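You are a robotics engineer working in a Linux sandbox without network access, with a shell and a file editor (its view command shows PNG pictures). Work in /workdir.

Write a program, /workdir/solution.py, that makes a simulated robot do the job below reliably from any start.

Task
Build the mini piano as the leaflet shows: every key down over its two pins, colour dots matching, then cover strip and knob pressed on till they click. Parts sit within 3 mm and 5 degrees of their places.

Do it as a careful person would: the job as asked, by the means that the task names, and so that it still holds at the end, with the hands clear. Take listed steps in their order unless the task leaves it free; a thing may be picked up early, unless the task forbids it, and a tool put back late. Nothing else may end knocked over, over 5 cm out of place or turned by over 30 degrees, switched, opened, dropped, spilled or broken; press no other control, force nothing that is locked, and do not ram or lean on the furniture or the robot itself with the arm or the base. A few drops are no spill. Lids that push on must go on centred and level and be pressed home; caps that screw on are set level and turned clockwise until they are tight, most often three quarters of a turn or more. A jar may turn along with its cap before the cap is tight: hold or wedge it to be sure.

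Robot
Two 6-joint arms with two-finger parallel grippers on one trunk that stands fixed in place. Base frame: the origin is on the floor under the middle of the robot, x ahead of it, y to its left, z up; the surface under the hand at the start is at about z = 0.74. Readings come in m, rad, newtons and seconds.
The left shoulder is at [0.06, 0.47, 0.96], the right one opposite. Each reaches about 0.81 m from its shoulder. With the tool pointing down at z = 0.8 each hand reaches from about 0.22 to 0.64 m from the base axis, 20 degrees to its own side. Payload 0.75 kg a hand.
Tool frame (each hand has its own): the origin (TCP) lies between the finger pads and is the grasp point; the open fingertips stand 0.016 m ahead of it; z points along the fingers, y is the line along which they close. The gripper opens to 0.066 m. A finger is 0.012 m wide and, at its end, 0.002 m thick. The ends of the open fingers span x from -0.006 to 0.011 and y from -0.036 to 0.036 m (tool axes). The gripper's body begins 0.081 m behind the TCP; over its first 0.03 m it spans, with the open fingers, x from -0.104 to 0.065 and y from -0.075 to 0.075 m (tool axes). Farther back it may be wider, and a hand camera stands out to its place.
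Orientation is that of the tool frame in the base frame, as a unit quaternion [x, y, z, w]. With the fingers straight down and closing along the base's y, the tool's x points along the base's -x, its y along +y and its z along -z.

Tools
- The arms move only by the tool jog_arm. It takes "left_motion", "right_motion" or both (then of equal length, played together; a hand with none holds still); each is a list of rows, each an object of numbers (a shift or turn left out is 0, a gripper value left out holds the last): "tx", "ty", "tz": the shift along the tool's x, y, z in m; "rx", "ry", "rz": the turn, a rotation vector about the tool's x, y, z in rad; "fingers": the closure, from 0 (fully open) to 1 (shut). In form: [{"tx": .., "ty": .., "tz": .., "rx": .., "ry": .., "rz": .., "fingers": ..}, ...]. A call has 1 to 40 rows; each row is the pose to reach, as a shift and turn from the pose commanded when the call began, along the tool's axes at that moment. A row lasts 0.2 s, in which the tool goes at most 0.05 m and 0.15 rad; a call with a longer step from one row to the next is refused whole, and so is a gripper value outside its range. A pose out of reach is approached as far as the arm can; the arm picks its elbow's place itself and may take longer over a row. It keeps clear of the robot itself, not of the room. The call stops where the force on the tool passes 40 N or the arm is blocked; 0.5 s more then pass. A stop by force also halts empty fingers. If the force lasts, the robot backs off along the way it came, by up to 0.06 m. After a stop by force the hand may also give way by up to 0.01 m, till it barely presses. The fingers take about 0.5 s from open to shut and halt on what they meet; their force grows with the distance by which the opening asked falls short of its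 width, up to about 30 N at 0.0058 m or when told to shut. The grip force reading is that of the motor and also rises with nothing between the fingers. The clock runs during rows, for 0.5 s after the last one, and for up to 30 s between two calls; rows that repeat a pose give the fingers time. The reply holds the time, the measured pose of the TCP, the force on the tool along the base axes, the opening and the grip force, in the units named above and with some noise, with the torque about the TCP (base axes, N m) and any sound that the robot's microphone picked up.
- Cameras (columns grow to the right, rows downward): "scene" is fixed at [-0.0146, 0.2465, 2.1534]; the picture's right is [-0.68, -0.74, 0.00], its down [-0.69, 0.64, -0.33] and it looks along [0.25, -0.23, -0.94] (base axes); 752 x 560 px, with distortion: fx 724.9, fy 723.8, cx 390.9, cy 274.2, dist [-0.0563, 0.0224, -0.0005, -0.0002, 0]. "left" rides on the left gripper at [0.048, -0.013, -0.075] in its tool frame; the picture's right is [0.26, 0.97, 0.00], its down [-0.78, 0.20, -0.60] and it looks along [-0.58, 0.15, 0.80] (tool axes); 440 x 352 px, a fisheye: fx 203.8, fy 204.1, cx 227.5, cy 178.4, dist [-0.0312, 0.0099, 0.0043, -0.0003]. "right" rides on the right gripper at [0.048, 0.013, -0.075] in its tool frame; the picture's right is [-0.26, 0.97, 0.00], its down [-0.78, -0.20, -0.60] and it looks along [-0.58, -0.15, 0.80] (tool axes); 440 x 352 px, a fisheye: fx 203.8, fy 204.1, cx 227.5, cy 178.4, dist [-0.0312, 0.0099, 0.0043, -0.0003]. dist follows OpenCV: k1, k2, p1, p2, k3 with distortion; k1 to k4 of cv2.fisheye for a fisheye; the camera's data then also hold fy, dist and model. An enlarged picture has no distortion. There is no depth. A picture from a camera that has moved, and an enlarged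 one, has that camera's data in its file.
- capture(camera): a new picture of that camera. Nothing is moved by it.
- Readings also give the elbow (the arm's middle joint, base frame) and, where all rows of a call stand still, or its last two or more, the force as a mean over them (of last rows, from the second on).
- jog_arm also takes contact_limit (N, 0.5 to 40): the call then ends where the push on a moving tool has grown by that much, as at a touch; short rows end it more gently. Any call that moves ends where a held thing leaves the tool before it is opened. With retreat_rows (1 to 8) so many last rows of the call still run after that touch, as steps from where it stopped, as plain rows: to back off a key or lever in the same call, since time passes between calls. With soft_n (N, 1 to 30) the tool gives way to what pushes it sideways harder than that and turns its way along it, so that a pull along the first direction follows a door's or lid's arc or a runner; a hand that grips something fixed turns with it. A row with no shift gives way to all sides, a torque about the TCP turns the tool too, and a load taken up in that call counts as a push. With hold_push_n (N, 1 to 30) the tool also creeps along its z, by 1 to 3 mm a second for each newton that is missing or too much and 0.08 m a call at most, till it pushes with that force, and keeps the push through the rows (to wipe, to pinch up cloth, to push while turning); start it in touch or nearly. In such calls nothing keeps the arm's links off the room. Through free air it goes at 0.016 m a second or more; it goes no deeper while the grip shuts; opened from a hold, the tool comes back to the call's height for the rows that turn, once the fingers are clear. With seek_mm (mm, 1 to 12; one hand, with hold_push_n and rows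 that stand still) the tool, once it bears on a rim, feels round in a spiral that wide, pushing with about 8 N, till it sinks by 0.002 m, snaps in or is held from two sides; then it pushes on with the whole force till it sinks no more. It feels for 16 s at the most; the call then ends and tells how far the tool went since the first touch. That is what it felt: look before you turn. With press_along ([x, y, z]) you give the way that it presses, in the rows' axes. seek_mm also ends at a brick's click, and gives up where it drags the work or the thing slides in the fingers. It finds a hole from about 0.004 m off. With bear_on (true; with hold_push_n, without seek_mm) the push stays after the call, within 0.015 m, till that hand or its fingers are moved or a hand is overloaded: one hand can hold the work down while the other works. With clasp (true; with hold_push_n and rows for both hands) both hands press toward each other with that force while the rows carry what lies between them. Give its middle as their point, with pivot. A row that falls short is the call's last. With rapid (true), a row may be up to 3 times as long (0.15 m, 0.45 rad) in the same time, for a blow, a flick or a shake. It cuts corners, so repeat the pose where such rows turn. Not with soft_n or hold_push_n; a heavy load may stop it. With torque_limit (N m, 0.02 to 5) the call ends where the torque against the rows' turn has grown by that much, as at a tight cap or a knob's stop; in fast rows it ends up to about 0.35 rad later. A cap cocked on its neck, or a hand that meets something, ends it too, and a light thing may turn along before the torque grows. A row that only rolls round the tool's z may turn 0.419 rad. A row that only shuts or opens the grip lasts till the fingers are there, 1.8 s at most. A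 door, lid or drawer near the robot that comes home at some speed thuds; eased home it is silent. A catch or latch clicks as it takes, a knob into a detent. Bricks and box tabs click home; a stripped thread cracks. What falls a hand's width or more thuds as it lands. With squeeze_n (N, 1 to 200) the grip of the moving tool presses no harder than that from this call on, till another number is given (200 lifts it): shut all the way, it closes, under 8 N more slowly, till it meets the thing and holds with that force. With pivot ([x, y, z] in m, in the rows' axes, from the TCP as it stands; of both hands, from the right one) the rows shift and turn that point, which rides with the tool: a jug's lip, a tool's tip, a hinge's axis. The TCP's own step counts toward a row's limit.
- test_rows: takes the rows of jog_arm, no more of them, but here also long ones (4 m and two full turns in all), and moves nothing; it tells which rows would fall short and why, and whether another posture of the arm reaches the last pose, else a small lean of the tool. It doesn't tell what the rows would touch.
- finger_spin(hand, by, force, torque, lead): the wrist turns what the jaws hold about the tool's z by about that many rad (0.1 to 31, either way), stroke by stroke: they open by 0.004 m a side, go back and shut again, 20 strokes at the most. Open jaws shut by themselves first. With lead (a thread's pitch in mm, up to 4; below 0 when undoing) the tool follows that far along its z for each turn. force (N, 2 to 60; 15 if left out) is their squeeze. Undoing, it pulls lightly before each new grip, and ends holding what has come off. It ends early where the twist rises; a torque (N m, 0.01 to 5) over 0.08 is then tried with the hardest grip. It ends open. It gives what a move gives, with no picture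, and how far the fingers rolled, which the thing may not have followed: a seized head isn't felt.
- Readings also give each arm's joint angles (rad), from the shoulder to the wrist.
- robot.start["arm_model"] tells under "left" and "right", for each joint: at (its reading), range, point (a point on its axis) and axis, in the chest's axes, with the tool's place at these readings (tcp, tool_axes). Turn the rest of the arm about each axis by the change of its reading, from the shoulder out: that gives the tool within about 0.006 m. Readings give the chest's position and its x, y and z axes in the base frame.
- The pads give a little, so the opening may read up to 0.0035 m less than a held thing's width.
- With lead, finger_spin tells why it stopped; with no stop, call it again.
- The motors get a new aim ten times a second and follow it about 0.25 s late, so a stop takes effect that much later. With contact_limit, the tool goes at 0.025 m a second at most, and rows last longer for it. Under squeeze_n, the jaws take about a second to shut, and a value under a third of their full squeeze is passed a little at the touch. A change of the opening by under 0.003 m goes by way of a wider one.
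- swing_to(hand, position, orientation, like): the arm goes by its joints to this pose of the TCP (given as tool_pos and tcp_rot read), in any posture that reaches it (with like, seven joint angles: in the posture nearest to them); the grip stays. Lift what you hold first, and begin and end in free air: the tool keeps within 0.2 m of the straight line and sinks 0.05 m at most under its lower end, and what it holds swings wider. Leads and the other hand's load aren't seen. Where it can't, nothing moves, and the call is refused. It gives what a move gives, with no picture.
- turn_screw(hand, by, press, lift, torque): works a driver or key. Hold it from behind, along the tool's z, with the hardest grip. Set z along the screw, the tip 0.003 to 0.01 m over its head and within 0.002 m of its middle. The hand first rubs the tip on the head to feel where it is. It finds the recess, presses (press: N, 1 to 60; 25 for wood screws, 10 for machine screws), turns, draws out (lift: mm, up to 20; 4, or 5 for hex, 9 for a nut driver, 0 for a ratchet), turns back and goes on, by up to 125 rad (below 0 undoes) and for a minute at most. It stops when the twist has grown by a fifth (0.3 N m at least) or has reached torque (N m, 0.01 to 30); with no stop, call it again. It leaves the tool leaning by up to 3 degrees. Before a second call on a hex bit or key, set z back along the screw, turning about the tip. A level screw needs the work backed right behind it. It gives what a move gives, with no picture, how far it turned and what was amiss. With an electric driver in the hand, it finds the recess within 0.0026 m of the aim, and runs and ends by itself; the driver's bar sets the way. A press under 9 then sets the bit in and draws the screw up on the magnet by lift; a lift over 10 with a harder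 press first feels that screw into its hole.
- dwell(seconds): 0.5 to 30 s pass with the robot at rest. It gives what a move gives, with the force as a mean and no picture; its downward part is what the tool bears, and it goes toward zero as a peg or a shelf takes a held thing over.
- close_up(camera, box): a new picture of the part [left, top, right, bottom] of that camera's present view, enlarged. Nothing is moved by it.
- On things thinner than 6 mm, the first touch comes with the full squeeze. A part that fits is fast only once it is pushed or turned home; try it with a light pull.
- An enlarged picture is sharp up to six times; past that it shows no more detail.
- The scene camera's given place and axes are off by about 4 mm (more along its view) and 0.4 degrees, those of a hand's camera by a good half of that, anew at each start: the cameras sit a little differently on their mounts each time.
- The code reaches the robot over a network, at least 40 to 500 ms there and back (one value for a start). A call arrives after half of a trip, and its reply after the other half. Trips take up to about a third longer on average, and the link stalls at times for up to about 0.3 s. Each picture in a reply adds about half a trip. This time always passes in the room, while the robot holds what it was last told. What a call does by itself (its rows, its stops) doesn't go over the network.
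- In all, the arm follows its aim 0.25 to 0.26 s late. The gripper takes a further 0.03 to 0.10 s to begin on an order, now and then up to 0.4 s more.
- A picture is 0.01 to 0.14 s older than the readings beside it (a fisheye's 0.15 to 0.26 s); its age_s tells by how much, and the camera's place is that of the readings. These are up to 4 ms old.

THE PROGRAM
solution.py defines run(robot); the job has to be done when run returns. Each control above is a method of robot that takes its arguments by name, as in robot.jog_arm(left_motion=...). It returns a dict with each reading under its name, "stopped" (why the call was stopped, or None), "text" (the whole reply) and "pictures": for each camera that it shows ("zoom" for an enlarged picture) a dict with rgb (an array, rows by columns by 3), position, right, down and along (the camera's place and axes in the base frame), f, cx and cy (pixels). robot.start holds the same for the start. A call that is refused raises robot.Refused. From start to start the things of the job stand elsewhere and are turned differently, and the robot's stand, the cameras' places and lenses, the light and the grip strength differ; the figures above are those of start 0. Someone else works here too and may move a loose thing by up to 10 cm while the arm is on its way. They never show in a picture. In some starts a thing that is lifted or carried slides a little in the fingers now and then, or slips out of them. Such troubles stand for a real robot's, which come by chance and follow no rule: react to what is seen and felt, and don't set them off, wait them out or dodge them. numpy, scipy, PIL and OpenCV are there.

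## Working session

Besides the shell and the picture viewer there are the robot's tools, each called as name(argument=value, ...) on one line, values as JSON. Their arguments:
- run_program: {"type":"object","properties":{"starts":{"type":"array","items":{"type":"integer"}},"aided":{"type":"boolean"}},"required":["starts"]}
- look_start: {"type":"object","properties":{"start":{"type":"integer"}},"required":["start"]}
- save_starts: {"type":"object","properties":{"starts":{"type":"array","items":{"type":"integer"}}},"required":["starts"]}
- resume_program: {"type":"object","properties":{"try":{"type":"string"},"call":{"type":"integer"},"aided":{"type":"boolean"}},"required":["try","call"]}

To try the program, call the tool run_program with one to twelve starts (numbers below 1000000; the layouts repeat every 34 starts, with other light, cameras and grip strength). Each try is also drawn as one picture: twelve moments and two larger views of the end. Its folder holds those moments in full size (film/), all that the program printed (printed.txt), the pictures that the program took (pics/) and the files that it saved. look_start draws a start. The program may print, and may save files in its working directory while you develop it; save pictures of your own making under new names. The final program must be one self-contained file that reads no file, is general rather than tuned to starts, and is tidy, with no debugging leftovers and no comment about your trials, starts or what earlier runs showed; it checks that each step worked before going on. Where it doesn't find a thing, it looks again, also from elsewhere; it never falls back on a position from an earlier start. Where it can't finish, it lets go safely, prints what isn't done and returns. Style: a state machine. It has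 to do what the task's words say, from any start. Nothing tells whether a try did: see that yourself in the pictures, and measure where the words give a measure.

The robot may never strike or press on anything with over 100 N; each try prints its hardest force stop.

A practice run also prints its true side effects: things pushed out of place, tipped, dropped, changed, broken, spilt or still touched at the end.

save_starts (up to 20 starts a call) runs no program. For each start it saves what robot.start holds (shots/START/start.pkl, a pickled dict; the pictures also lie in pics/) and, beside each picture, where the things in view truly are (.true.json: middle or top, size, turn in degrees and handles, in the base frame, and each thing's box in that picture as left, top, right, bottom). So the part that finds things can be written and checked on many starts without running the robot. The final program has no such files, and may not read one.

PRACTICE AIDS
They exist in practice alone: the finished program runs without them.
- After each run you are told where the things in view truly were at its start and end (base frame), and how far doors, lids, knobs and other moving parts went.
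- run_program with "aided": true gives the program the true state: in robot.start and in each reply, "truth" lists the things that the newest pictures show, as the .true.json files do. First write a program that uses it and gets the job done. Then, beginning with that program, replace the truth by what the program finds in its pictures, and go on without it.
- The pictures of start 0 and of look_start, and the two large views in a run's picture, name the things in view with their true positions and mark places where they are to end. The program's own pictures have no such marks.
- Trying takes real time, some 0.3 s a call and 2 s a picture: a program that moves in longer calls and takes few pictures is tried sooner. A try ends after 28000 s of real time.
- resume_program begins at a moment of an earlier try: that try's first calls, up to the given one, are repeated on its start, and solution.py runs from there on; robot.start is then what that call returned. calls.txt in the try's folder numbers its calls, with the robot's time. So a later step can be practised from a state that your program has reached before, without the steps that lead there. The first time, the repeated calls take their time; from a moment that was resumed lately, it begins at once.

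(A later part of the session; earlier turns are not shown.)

run_program(starts=[4,8,12,25])

```text
start 4: the program ran to its end; ended at 311 s after 144 calls; force stops 0; side effects: none; picture: runs/022_start4/film.png
truly, at the start (base frame, m): red-dot piano key middle [0.378, 0.11, 0.748], turned -91.0 degrees; orange-dot piano key middle [0.525, -0.488, 0.748], turned -89.0 degrees; yellow-dot piano key middle [0.601, 0.184, 0.748], turned 97.0 degrees; green-dot piano key middle [0.367, 0.181, 0.748], turned -75.0 degrees; teal-dot piano key middle [0.559, -0.331, 0.748], turned -99.0 degrees; blue-dot piano key middle [0.43, 0.041, 0.748], turned -100.0 degrees; purple-dot piano key middle [0.604, 0.115, 0.748], turned -109.0 degrees; pink-dot piano key middle [0.31, -0.352, 0.748], turned 170.0 degrees; black piano key middle [0.386, 0.265, 0.753], turned -87.0 degrees; black piano key middle [0.622, -0.103, 0.753], turned -172.0 degrees; black piano key middle [0.6, 0.289, 0.753], turned -81.0 degrees; black piano key middle [0.378, -0.544, 0.753], turned -104.0 degrees; black piano key middle [0.42, -0.336, 0.753], turned -8.0 degrees; cover strip middle [0.318, -0.122, 0.749], turned -95.0 degrees; volume knob middle [0.663, -0.242, 0.749], turned -80.0 degrees; piano frame middle [0.463, -0.132, 0.768], turned -90.0 degrees
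truly, at the end (base frame, m): red-dot piano key middle [0.378, 0.11, 0.748], turned -91.0 degrees; orange-dot piano key middle [0.525, -0.488, 0.748], turned -89.0 degrees; yellow-dot piano key middle [0.601, 0.184, 0.748], turned 97.0 degrees; green-dot piano key middle [0.367, 0.181, 0.748], turned -75.0 degrees; teal-dot piano key middle [0.559, -0.331, 0.748], turned -99.0 degrees; blue-dot piano key middle [0.43, 0.041, 0.748], turned -100.0 degrees; purple-dot piano key middle [0.604, 0.115, 0.748], turned -109.0 degrees; pink-dot piano key middle [0.31, -0.352, 0.748], turned 170.0 degrees; black piano key middle [0.384, 0.263, 0.753], turned -87.0 degrees; black piano key middle [0.644, -0.093, 0.746], turned -8.0 degrees; black piano key middle [0.596, 0.299, 0.753], turned -72.0 degrees; black piano key middle [0.38, -0.544, 0.753], turned -104.0 degrees; black piano key middle [0.422, -0.337, 0.753], turned -8.0 degrees; cover strip middle [0.318, -0.122, 0.749], turned -95.0 degrees; volume knob middle [0.664, -0.243, 0.749], turned -80.0 degrees; brown mailer right front ear middle [0.322, 0.51, 0.741], turned to -0.0 degrees (shut 90.0, open 0.0)
truly, parts that move: brown mailer right front ear turns from 90 (shut) to 0 (open) degrees: -0 at the start, -0 to -0 on the way, -0 at the end
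drop black key [0.4, -0.55] tilt 0.00
drop black key [0.42, -0.3] tilt 0.00
drop knob [0.65, -0.24] tilt 0.01
drop black key [0.63, 0.29] tilt 0.01
drop black key [0.41, 0.26] tilt 0.00
drop black key [0.62, -0.14] tilt 0.26
Not fitted: red key, orange key, yellow key, green key, teal key, blue key, purple key, pink key, cover strip.
t 310 cpu 48 calls 144 mem 325

start 8: the program ran to its end; ended at 254 s after 135 calls; force stops 0; side effects: none; picture: runs/022_start8/film.png
truly, at the start (base frame, m): red-dot piano key middle [0.347, 0.065, 0.748], turned -90.0 degrees; orange-dot piano key middle [0.578, -0.393, 0.748], turned 62.0 degrees; yellow-dot piano key middle [0.466, 0.209, 0.748], turned -176.0 degrees; green-dot piano key middle [0.352, 0.169, 0.748], turned -75.0 degrees; teal-dot piano key middle [0.424, -0.458, 0.748], turned -60.0 degrees; blue-dot piano key middle [0.411, -0.003, 0.748], turned -90.0 degrees; purple-dot piano key middle [0.556, 0.069, 0.748], turned -89.0 degrees; pink-dot piano key middle [0.374, -0.344, 0.748], turned -88.0 degrees; black piano key middle [0.382, 0.104, 0.753], turned -91.0 degrees; black piano key middle [0.582, -0.017, 0.753], turned -101.0 degrees; black piano key middle [0.566, 0.179, 0.753], turned -53.0 degrees; black piano key middle [0.622, -0.533, 0.753], turned -163.0 degrees; black piano key middle [0.612, -0.131, 0.753], turned 27.0 degrees; cover strip middle [0.308, -0.146, 0.749], turned 97.0 degrees; volume knob middle [0.348, -0.553, 0.749], turned 140.0 degrees; memory stick box middle [0.335, 0.265, 0.748], turned -8.0 degrees
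truly, at the end (base frame, m): red-dot piano key middle [0.347, 0.065, 0.748], turned -90.0 degrees; orange-dot piano key middle [0.578, -0.393, 0.748], turned 62.0 degrees; yellow-dot piano key middle [0.466, 0.209, 0.748], turned -176.0 degrees; green-dot piano key middle [0.352, 0.169, 0.748], turned -75.0 degrees; teal-dot piano key middle [0.424, -0.458, 0.748], turned -60.0 degrees; blue-dot piano key middle [0.411, -0.003, 0.748], turned -90.0 degrees; purple-dot piano key middle [0.556, 0.072, 0.748], turned -89.0 degrees; pink-dot piano key middle [0.374, -0.344, 0.748], turned -88.0 degrees; black piano key middle [0.376, 0.106, 0.753], turned -88.0 degrees; black piano key middle [0.591, 0.047, 0.752], turned 91.0 degrees; black piano key middle [0.565, 0.179, 0.753], turned -53.0 degrees; black piano key middle [0.625, -0.533, 0.753], turned -163.0 degrees; black piano key middle [0.647, -0.138, 0.746], turned -151.0 degrees; cover strip middle [0.308, -0.146, 0.749], turned 97.0 degrees; volume knob middle [0.349, -0.554, 0.749], turned 139.0 degrees; brown mailer right front ear middle [0.322, 0.46, 0.741], turned to -0.0 degrees (shut 90.0, open 0.0)
truly, parts that move: brown mailer right front ear turns from 90 (shut) to 0 (open) degrees: -0 at the start, -0 to -0 on the way, -0 at the end
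drop black key [0.62, -0.57] tilt 0.01
drop knob [0.33, -0.56] tilt 0.01
drop black key [0.58, 0.19] tilt 0.00
drop black key [0.41, 0.1] tilt 0.00
drop black key [0.61, -0.03] tilt 0.10
drop black key [0.59, -0.11] tilt 0.20
Not fitted: red key, orange key, yellow key, green key, teal key, blue key, purple key, pink key, cover strip.
t 254 cpu 38 calls 135 mem 323

start 12: the program ran to its end; ended at 228 s after 121 calls; force stops 0; side effects: none; picture: runs/022_start12/film.png
truly, at the start (base frame, m): red-dot piano key middle [0.369, 0.153, 0.748], turned -92.0 degrees; orange-dot piano key middle [0.528, -0.353, 0.748], turned -80.0 degrees; yellow-dot piano key middle [0.539, 0.252, 0.748], turned -90.0 degrees; green-dot piano key middle [0.376, 0.275, 0.748], turned -79.0 degrees; teal-dot piano key middle [0.297, -0.427, 0.748], turned 169.0 degrees; blue-dot piano key middle [0.339, 0.092, 0.748], turned -99.0 degrees; purple-dot piano key middle [0.597, 0.144, 0.748], turned 15.0 degrees; pink-dot piano key middle [0.604, -0.461, 0.748], turned -44.0 degrees; black piano key middle [0.441, 0.2, 0.753], turned -97.0 degrees; black piano key middle [0.7, 0.322, 0.753], turned -34.0 degrees; black piano key middle [0.638, -0.059, 0.753], turned -177.0 degrees; black piano key middle [0.52, -0.269, 0.753], turned -52.0 degrees; black piano key middle [0.391, -0.424, 0.753], turned -125.0 degrees; cover strip middle [0.314, -0.147, 0.749], turned -95.0 degrees; volume knob middle [0.584, -0.119, 0.749], turned 115.0 degrees; memory stick box middle [0.335, 0.365, 0.748], turned -8.0 degrees
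truly, at the end (base frame, m): red-dot piano key middle [0.369, 0.153, 0.748], turned -92.0 degrees; orange-dot piano key middle [0.528, -0.353, 0.748], turned -80.0 degrees; yellow-dot piano key middle [0.539, 0.252, 0.748], turned -90.0 degrees; green-dot piano key middle [0.376, 0.275, 0.748], turned -79.0 degrees; teal-dot piano key middle [0.297, -0.427, 0.748], turned 169.0 degrees; blue-dot piano key middle [0.339, 0.092, 0.748], turned -99.0 degrees; purple-dot piano key middle [0.597, 0.144, 0.748], turned 15.0 degrees; pink-dot piano key middle [0.604, -0.461, 0.748], turned -44.0 degrees; black piano key middle [0.44, 0.2, 0.753], turned -97.0 degrees; black piano key middle [0.716, 0.299, 0.746], turned -178.0 degrees; black piano key middle [0.638, -0.059, 0.753], turned -177.0 degrees; black piano key middle [0.52, -0.268, 0.753], turned -53.0 degrees; black piano key middle [0.392, -0.424, 0.753], turned -124.0 degrees; cover strip middle [0.314, -0.147, 0.749], turned -95.0 degrees; volume knob middle [0.558, -0.094, 0.751], turned -88.0 degrees; brown mailer right front ear middle [0.322, 0.56, 0.741], turned to -0.0 degrees (shut 90.0, open 0.0)
truly, parts that move: brown mailer right front ear turns from 90 (shut) to 0 (open) degrees: -0 at the start, -0 to -0 on the way, -0 at the end
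drop black key [0.54, -0.25] tilt 0.00
drop black key [0.35, -0.4] tilt 0.01
drop knob [0.58, -0.12] tilt 0.00
drop black key [0.72, 0.35] tilt 0.40
drop black key [0.47, 0.2] tilt 0.00
Not fitted: black key, red key, orange key, yellow key, green key, teal key, blue key, purple key, pink key, c
t 219 cpu 48 calls 121 mem 320

start 25: the program ran to its end; ended at 284 s after 148 calls; force stops 0; side effects: none; picture: runs/022_start25/film.png
truly, at the start (base frame, m): red-dot piano key middle [0.328, 0.153, 0.748], turned -1.0 degrees; orange-dot piano key middle [0.479, -0.337, 0.748], turned 70.0 degrees; yellow-dot piano key middle [0.584, 0.299, 0.748], turned -88.0 degrees; green-dot piano key middle [0.449, 0.249, 0.748], turned -89.0 degrees; teal-dot piano key middle [0.442, -0.495, 0.748], turned -179.0 degrees; blue-dot piano key middle [0.371, 0.04, 0.748], turned -89.0 degrees; purple-dot piano key middle [0.52, 0.117, 0.748], turned 68.0 degrees; pink-dot piano key middle [0.609, -0.48, 0.748], turned -5.0 degrees; black piano key middle [0.508, 0.198, 0.753], turned -77.0 degrees; black piano key middle [0.607, -0.071, 0.753], turned 15.0 degrees; black piano key middle [0.664, 0.186, 0.753], turned -1.0 degrees; black piano key middle [0.313, -0.467, 0.753], turned 38.0 degrees; black piano key middle [0.338, -0.334, 0.753], turned 21.0 degrees; cover strip middle [0.319, -0.115, 0.749], turned -85.0 degrees; volume knob middle [0.595, -0.149, 0.749], turned 35.0 degrees; piano frame middle [0.463, -0.132, 0.768], turned -90.0 degrees
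truly, at the end (base frame, m): red-dot piano key middle [0.328, 0.153, 0.748], turned -1.0 degrees; orange-dot piano key middle [0.479, -0.337, 0.748], turned 70.0 degrees; yellow-dot piano key middle [0.584, 0.299, 0.748], turned -88.0 degrees; green-dot piano key middle [0.449, 0.249, 0.748], turned -89.0 degrees; teal-dot piano key middle [0.442, -0.495, 0.748], turned -179.0 degrees; blue-dot piano key middle [0.371, 0.04, 0.748], turned -89.0 degrees; purple-dot piano key middle [0.52, 0.117, 0.748], turned 68.0 degrees; pink-dot piano key middle [0.609, -0.48, 0.748], turned -5.0 degrees; black piano key middle [0.501, 0.195, 0.753], turned -78.0 degrees; black piano key middle [0.628, -0.084, 0.746], turned -163.0 degrees; black piano key middle [0.644, 0.152, 0.746], turned -150.0 degrees; black piano key middle [0.314, -0.468, 0.753], turned 38.0 degrees; black piano key middle [0.342, -0.332, 0.753], turned 21.0 degrees; cover strip middle [0.319, -0.115, 0.749], turned -85.0 degrees; volume knob middle [0.595, -0.15, 0.749], turned 35.0 degrees; brown mailer right front ear middle [0.322, 0.51, 0.741], turned to -0.0 degrees (shut 90.0, open 0.0)
truly, parts that move: brown mailer right front ear turns from 90 (shut) to 0 (open) degrees: -0 at the start, -0 to -0 on the way, -0 at the end
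drop black key [0.32, -0.3] tilt 0.01
drop black key [0.29, -0.44] tilt 0.01
drop knob [0.59, -0.15] tilt 0.00
drop black key [0.66, 0.22] tilt 0.25
drop black key [0.54, 0.21] tilt 0.01
drop black key [0.59, -0.04] tilt 0.36
Not fitted: red key, orange key, yellow key, green key, teal key, blue key, purple key, pink key, cover strip.
t 284 cpu 44 calls 148 mem 320
```

```bash
cd /workdir
for f in runs/019*/trace.txt runs/020*/trace.txt runs/021*/trace.txt; do awk -v f=$f '/ -> /&&!/cal /{st=$4; n=0} / load /{n++} /has slid/{getline l; sub(/.* load /,"",l); gsub(/ +/," ",l); print substr(f,6,12), $5, st, n, l}' $f; done | cut -c1-130; grep -h -B3 "left the tool\|leaves" runs/0[12]*/trace.txt | cut -c1-200 | head -20; cat tmp/p3.txt | grep -c . ; grep STUCK tmp/p3.txt
```

```text
019_start0/t teal grasp 0 0.77/70 [ 2. -3.9 10.3 0.2 -73.9 -31.4] at [-96.5 -0.8 6.5] w 22.0
019_start0/t teal lower 0 1.00/68 [-2.9 2.4 -9.7 -0.3 65.8 16.8] at [-94.6 -1.7 9.9] w 22.0
019_start0/t blue lower 2 0.86/99 [ 0.9 -0.8 9.2 0.4 -100.1 -5.7] at [-95.1 1.7 10.4] w 22.1
019_start0/t purple lower 2 0.88/98 [ -0. -0.5 3.8 0.3 -35.4 -5.2] at [-95.5 5. 6.6] w 22.0
019_start10/ black grasp 0 0.80/122 [-0.5 -0. -7.3 0.3 51.1 -2.9] at [-44.9 -0.1 14.5] w 11.3
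019_start10/ black line_up 0 0.75/122 [-1.1 0. -6.1 0.1 91.9 1.7] at [-45.6 -0. 16.5] w 11.3
019_start10/ black grasp 0 0.76/123 [ 0.6 0.5 -4.6 -0.2 38.4 10.5] at [-45.4 -0.1 13.6] w 11.5
019_start10/ black set_down 0 0.84/122 [ 1.4 -0.4 3. 0.3 -84.4 -10. ] at [-43.6 0.1 10.2] w 11.8
019_start10/ purple lower 5 0.88/65 [ 1.8 -2. 11. -0.1 -90. -14.9] at [-94.5 5.4 8.1] w 22.1
019_start10/ knob lower 3 1.00/35 [ 1.1 0.3 -2.2 -0.3 -197.5 0.6] at [ 2.1 0.2 11.7] w 20.8
019_start28/ black lower 0 0.68/136 [ 0. 0.7 -7.8 -0.9 108.9 -2.5] at [-46.5 -0.5 13.5] w 12.0
019_start28/ black lower 1 0.80/134 [ 0.4 -0.2 0.4 0.1 -67.2 0.3] at [-45.8 -0.3 16.2] w 12.0
019_start28/ black lower 1 0.83/133 [ 1.7 0.4 1. -0.2 -33.1 -1.8] at [-47. -0.7 16.7] w 12.0
019_start28/ black lower 3 0.76/127 [ 1.3 0.1 2.4 -0.2 -72.9 -5.3] at [-47.1 -1. 17.8] w 12.0
019_start28/ black lower 4 0.78/120 [ 1.6 -0. 6.6 0.1 -129.2 -1.8] at [-46.8 -1.1 17.4] w 12.0
019_start28/ black lower 1 0.75/130 [-0.5 0. -2.3 0.1 19. 0. ] at [-43. 0. 8.2] w 12.0
019_start28/ yellow lower 2 0.56/98 [ 0.8 -0.2 11.7 -0.1 -119.6 -1.1] at [-94.7 4.9 11.2] w 22.2
019_start28/ yellow lower 5 0.86/98 [ -1.1 0.1 2.8 0.2 -15.8 -2.8] at [-93.3 4.5 9.8] w 22.2
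019_start28/ yellow lower 7 0.82/97 [ 0.5 -0.2 2.3 -0.1 -26.1 -1.1] at [-93.5 4.6 10. ] w 22.2
019_start28/ teal grasp 0 0.81/68 [ 2.8 -2.3 9.8 0.2 -72.8 -12.9] at [-96.4 -0.7 7.8] w 21.9
019_start28/ teal lower 0 0.97/66 [-3. 2.2 -7.7 -0.1 49. 14.2] at [-94.2 -1.7 10.8] w 21.9
019_start4/t purple lower 1 0.97/66 [ 0.5 -0.4 10.1 0. -102.2 -4.1] at [-94.2 4.9 9.1] w 22.0
019_start7/t black lower 1 0.79/130 [-0.6 -0. -0.5 0.3 62.6 10.2] at [-45. 0.1 6.1] w 11.9
019_start7/t teal lower 3 0.98/101 [ 0.7 -0.7 8.8 0.1 -89.8 -7.7] at [-93.2 -1.6 10. ] w 22.1
019_start7/t blue lower 4 0.91/98 [ 0.9 -0.3 9.8 0.1 -102.7 -2.4] at [-93.8 1.8 11.1] w 21.9
019_start7/t knob lower 5 1.00/32 [ 1.2 0.1 -0.4 0.1 -128.9 -0. ] at [0.6 0.1 6. ] w 20.6
020_start34/ black grasp 0 0.86/128 [-0.3 0. 5.7 -0.2 -3.3 -3.6] at [-45.9 -0.2 3. ] w 11.6
020_start34/ black line_up 0 0.82/130 [-0.7 -0.3 -4.8 0.4 70.7 2.6] at [-45.7 0.2 4.6] w 11.6
020_start34/ teal grasp 0 0.87/69 [ 2.1 -3. 8.3 0.2 -63.1 -24.2] at [-95.3 -1. 8.2] w 22.0
020_start34/ teal lower 0 1.00/69 [-2.4 2. -9.4 -0.2 68.3 15.4] at [-94. -1.7 11.1] w 22.0
020_start34/ green lower 8 0.99/94 [-0.8 -0.4 -2.2 0.3 21.3 -3. ] at [-95.3 -5. 8.7] w 21.8
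020_start37/ black grasp 0 0.79/132 [1.1 0.1 4.8 0.1 3.4 1.2] at [-44.5 -0.1 6.6] w 11.8
020_start37/ black grasp 0 0.39/67 [ 5.2 1. 23.7 -0. -311.3 2.7] at [-65.2 -0.8 9.4] w 12.2
020_start44/ black grasp 0 0.68/120 [ 0.2 2.1 -2.4 -1.3 63.7 -5.4] at [-46.4 -2.4 8.5] w 11.2
020_start44/ black lower 1 0.76/125 [-0.7 0.4 -5.1 -0.1 84.7 5.8] at [-44.9 -2.5 11.8] w 11.4
020_start44/ black set_down 0 0.54/37 [ -4. 0.9 6.6 -0.3 -37.7 0.8] at [-69. -0.8 5.9] w 11.9
020_start44/ yellow lower 12 0.96/68 [ 0.3 -1.7 4.4 0.1 -37.5 -19.3] at [-94.8 2.3 9.4] w 22.1
020_start44/ yellow lower 17 0.89/88 [ 0.4 -0.6 2.7 0. -30.3 -5.5] at [-94.6 7.3 11.3] w 22.1
020_start44/ yellow lower 19 0.86/98 [ -0.3 -0.2 6.9 0.4 -68.7 -3.1] at [-93.9 7.2 10.9] w 22.1
020_start44/ blue lower 18 0.83/103 [ 0.1 -0. 1.9 0.1 -19.2 -0. ] at [-94.2 4.1 10.1] w 21.9
020_start44/ blue lower 20 0.83/103 [ 0.4 0.1 2.9 0.2 -32. 1.8] at [-94.3 4.2 10.2] w 21.9
020_start44/ blue lower 20 0.90/104 [ 0.1 -0.6 2.7 0.4 -57.4 -3.1] at [-93.1 4.4 13.1] w 22.0
020_start44/ blue line_up 0 0.69/74 [ -0.8 -2.5 -0.1 0.2 -2. -24.4] at [-92.1 -0.5 11.4] w 22.2
020_start44/ blue lower 0 0.71/72 [ 3.2 0.2 6.3 0.2 -43.1 5.4] at [-95. -0.1 9.2] w 22.2
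020_start44/ blue lower 2 0.78/73 [ 0.5 -0.2 11.9 -0.1 -117.2 0.9] at [-95.3 -0.1 8.6] w 22.2
020_start44/ blue lower 5 0.82/60 [ 5.1 -0.4 10.3 0.4 -86.7 2.9] at [-100.1 0.6 7.1] w 22.2
020_start44/ blue lower 6 0.83/48 [ -6.5 1.8 2.3 -0.9 -52.8 4.3] at [-93.2 -0.8 9.7] w 22.2
020_start51/ black line_up 0 0.82/128 [ 0.3 -0.3 0.2 0.2 47.9 4.5] at [-45.8 -0. 8.2] w 11.6
020_start51/ orange lower 11 0.85/99 [ 0.4 -1.1 2. -0.1 -19. -10.6] at [-94.5 0.2 8.7] w 22.1
020_start51/ purple lower 4 0.93/98 [ -0.4 -0.1 3.4 0.3 -28.8 -2.2] at [-95.1 5.1 8.2] w 22.2
020_start56/ black lower 4 0.64/136 [ 0.5 0.2 3. -0.5 -15.4 0.6] at [-45.1 -0.1 9.2] w 11.5
020_start56/ black lower 4 0.76/136 [-0.6 -0.2 -2.7 0.4 13.6 1.1] at [-44.7 0.2 11.2] w 11.5
020_start56/ blue grasp 0 0.83/66 [ 0.2 2.9 5.1 0. 2.7 27.1] at [-94.2 1.3 3.6] w 21.8
020_start56/ green lower 8 0.89/98 [ 0.4 -0.4 3.5 -0.1 -37.1 -5.2] at [-94.3 -4.7 10. ] w 22.2
020_start56/ green lower 9 0.89/98 [ 0.3 0.2 3.3 -0.1 -33.3 1.9] at [-94.3 -4.7 9.8] w 22.2
020_start56/ green lower 11 0.87/98 [ 0.4 0. 3.2 0. -35. 1.1] at [-94.3 -4.7 9.9] w 22.2
020_start56/ green lower 15 0.85/99 [ 0.5 -0.3 3.4 0.1 -38.1 -2.3] at [-94.5 -4.7 10.1] w 22.2
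020_start58/ black lower 0 0.82/130 [ 1.2 -0.5 -2.6 0.1 -14.3 5.7] at [-47.3 0.4 15.1] w 11.3
020_start58/ yellow lower 3 0.77/97 [ -0.1 0.2 5.2 0.2 -46.8 1.4] at [-94.9 4.9 8.1] w 21.9
020_start58/ teal lower 3 0.89/101 [ -1.4 -0.3 7.3 -0.1 -56.7 -8.7] at [-95.2 -1.9 7.9] w 22.2
020_start58/ teal lower 4 0.91/101 [ 0.2 -0.1 2.6 -0. -25.7 -1.5] at [-95.2 -1.9 7.7] w 22.2
020_start58/ blue lower 1 0.60/101 [ -0.6 1. 23.3 0.5 -230.2 8.1] at [-93.9 1.6 9. ] w 22.0
020_start62/ black lower 2 0.75/131 [-0.5 -0. -0.7 0.2 54.7 7.2] at [-46. 0.1 7.8] w 11.7
020_start62/ black lower 2 0.86/131 [-0.3 -0.1 -1. 0.2 55.6 1.2] at [-45.5 0.1 7.6] w 11.8
020_start62/ yellow lower 4 0.82/97 [ -0.8 -0.9 2.8 0.3 -18. -10.7] at [-93.8 4.8 8.7] w 22.2
020_start62/ teal grasp 0 0.84/68 [ 3.1 -2.7 10.1 0.2 -73.7 -18.3] at [-97.4 -0.8 6.9] w 21.8
020_start62/ teal lower 1 0.85/67 [ 1.9 -1. 8. 0.2 -64.5 -4. ] at [-99.4 -0.5 5.5] w 21.8
020_start62/ teal lower 2 0.60/55 [ -2.1 -2. 48.8 -1.8 -467.9 -11.6] at [-106.5 0.3 5.6] w 22.2
020_start62/ teal lower 2 0.81/48 [-8.8 4.1 -2.9 -0.8 -1.8 21.8] at [-97.8 -1.6 8.6] w 21.7
020_start62/ teal lower 7 0.87/30 [ 1.4 -0.5 8. -0.9 -84. -4.1] at [-98.8 -1.7 8.6] w 21.7
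020_start62/ teal lower 4 0.95/100 [ 0.8 -0.1 9.2 0.2 -94.8 -0. ] at [-95.4 -1.6 10.5] w 22.2
020_start62/ blue grasp 0 0.83/69 [ 0.9 -1.7 5.6 -0.1 -42. -12.2] at [-94.1 2.2 7.5] w 22.2
020_start62/ blue lower 3 0.94/65 [ -0.7 1.4 2.1 -0.1 -37.7 8.1] at [-93.2 1.5 8.8] w 22.0
020_start62/ blue lower 3 0.81/69 [ 2.3 -1.5 6.1 0.3 -42.9 -8. ] at [-95.3 2.3 6.8] w 22.0
020_start62/ blue lower 4 0.91/69 [ 1.9 0.1 7.5 0.2 -73.2 3.8] at [-97.1 2.5 6.5] w 21.8
020_start62/ blue lower 5 0.90/70 [ 1.6 -0.3 7.6 0.2 -80.1 -2.7] at [-98.3 2.6 6.8] w 21.8
020_start62/ blue lower 6 0.90/69 [ 0.6 -0.2 7. -0.1 -77.3 -3.2] at [-98.5 2.5 7.4] w 21.8
020_start62/ blue set_down 0 0.65/17 [ 2. -0.8 25.3 -0.3 -258.4 -6. ] at [-101.7 2.8 8.3] w 21.9
021_start40/ yellow set_down 0 0.88/74 [-0.4 -0.4 -2.6 -0.1 20.7 -5.2] at [-41.5 -0.5 11.8] w 12.4
021_start46/ black lower 0 0.74/122 [-1.5 0.4 -1.6 -0. 45.1 11.1] at [-42.3 0. 9.8] w 11.7
021_start49/ teal lower 3 0.91/119 [ 0.1 -0.5 4.3 -0.2 -40.6 -6.3] at [-94.8 -1.7 9.4] w 21.9
021_start49/ knob lower 4 0.94/34 [ 1.3 0.1 -0.4 0.2 -144.4 0. ] at [ 0.2 0.2 10. ] w 21.0
021_start60/ black line_up 0 0.73/130 [-0.8 -0. -0.8 0.1 80.6 8.9] at [-44.5 0.3 6.3] w 11.7
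021_start60/ black lower 3 0.76/127 [-0.7 0.3 -1.7 0.3 65.9 11.1] at [-42.5 0.1 9.9] w 11.5
021_start68/ black lower 1 0.78/130 [-1.1 0. -2.6 -0.3 23.2 -2.5] at [-44.9 0.3 11.1] w 11.4
021_start68/ black lower 3 0.77/128 [ 0.3 0.7 -2.8 -0.4 22.6 4.6] at [-45.8 -0.2 12. ] w 11.6
021_start71/ black set_down 0 0.87/98 [ 1.4 -0.2 11.5 -0.4 -235.8 -1.2] at [-47.3 0.2 8. ] w 11.6
021_start71/ black line_up 0 0.70/122 [-1.4 0.3 -2.6 -0.3 29.2 -3.6] at [-43.1 -0.5 11.6] w 11.8
021_start71/ black grasp 0 0.75/115 [-1.2 1.1 2.6 0.1 8.4 32.8] at [-30.2 -0.1 18.4] w 11.6
021_start71/ black lower 2 0.77/123 [-0.2 0.6 -4.4 -0.9 55.6 4.6] at [-46.6 -0.2 11.6] w 11.5
021_start71/ teal lower 6 0.94/85 [ 0.5 -0.6 5.2 -0.4 -57.8 -6.4] at [-93.5 -1.7 10.3] w 22.0
021_start71/ knob set_down 0 0.91/35 [ 2.8 0.5 -1.1 -0.4 -390.6 -0.2] at [ 2.2 -0. 12.1] w 20.7
021_start75/ blue lower 3 0.77/110 [ 0.9 -0.9 3.1 0.2 -37.2 -7.1] at [-95.3 1.7 11.4] w 21.8
021_start75/ blue lower 5 0.81/121 [ 0.4 -0.6 7. 0.1 -70.2 -6.5] at [-95.1 1.7 11.1] w 21.8
021_start75/ knob lower 6 1.00/33 [ 1.4 0.1 -0.9 0.3 -110. -0.2] at [1.2 0.2 9.9] w 20.7
021_start78/ purple lower 4 0.65/101 [ 0.4 -1. -3.4 0.4 21.5 -8.6] at [-97.1 5.2 11.8] w 21.8
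021_start78/ knob set_down 0 1.00/33 [ 3.5 0.4 1.1 -0.1 -287.4 -0.4] at [-0.6 -0.1 8.8] w 20.6
[521] 995s  sight 0.95/78 [-1.6  0.5  0.4 -0.2  1.9 -2.1] tip [ 2.9 -1.3 -3. ]
[523] 997s  sight 1.00/76 [ 0.2 -0.5 -0.7 -0.5  0.1 -1.2] tip [-2.1  0.4  1.7]
[525] 999s  sight 0.94/78 [-1.5  0.8  1.4  0.1  2.5  1.8] tip [ 3.2 -1.8 -1.6]
[527] 1003s !! ['stopped in row 10 (right hand): the held thing left the tool; the commanded pose is now the measured one']
[527] 1003s ## Trouble in grasp: the right arm was stopped: stopped in row 10 (right hand): the held thing left the tool; the commanded pose is now the measured one
--
[547] 962s  sight 1.00/133 [ 0.2 -0.7  0.3  0.1  1.4 -0.1] tip [ 0.4  0.8 20.7]
[549] 965s  sight 1.00/131 [ 0.3 -0.2  0.3  0.1  0.3  1.3] tip [0.1 0.4 1.8]
[551] 967s  sight 0.98/129 [-0.   0.5 -0.2 -0.   1.1  0.5] tip [-1.   0.1 -0.8]
[553] 971s !! ['stopped in row 10 (right hand): the held thing left the tool; the commanded pose is now the measured one']
[553] 971s ## Trouble in grasp: the right arm was stopped: stopped in row 10 (right hand): the held thing left the tool; the commanded pose is now the measured one
75
4 12 21 14s Lr:bla7/0.3,0.0 Rr:bla8/0.4,0.0 STUCK knob
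5 12 26 45s Lr:bla7/0.4,0.0 Rr:bla8/0.4,0.0 CLEAR-Rr:cov4 CLEAR-Rr:cov3 CLEAR-Rr:cov3 CLEAR-Rr:cov3 CLEAR-Rr:cov3 STUCK cover strip
8 12 20 6s Lr:bla6/0.3,0.0 Rr:bla9/0.1,0.4 STUCK knob
```

```bash
cd /workdir && grep STUCK tmp/p3.txt; tail -3 tmp/p3.txt; ps aux | grep plan5 | head; wc -l src/*.py
```

```text
4 12 21 14s Lr:bla7/0.3,0.0 Rr:bla8/0.4,0.0 STUCK knob
5 12 26 45s Lr:bla7/0.4,0.0 Rr:bla8/0.4,0.0 CLEAR-Rr:cov4 CLEAR-Rr:cov3 CLEAR-Rr:cov3 CLEAR-Rr:cov3 CLEAR-Rr:cov3 STUCK cover strip
8 12 20 6s Lr:bla6/0.3,0.0 Rr:bla9/0.1,0.4 STUCK knob
9 6 21 4s Lr:yel8/0.4,0.0
9 19 21 10s CLEAR-Rr:cov3 Lr:yel7/0.1,0.0 Lr:pur7/0.0,0.2
9 15 22 5s Lr:bla8/0.4,0.0 Rs:bla0
agent     7599  0.0  0.1   5260  4208 ?        S    01:53   0:00 sh -c for k in 3 4 5 6 7 8 9 10; do python3 tmp/plan5.py $k 17 7 26 6 19 15 25 12 3 9 24 0; done
agent     7754  0.0  0.0   4320  2648 ?        S    02:03   0:00 grep plan5
  104 src/10_math.py
   41 src/20_camera.py
  201 src/30_shapes.py
  113 src/35_parts.py
  146 src/40_tracker.py
   91 src/45_finder.py
  245 src/50_arm.py
  114 src/55_bench.py
  168 src/60_planner.py
  139 src/65_survey.py
   41 src/70_moves.py
  459 src/80_builder.py
 1862 total
```

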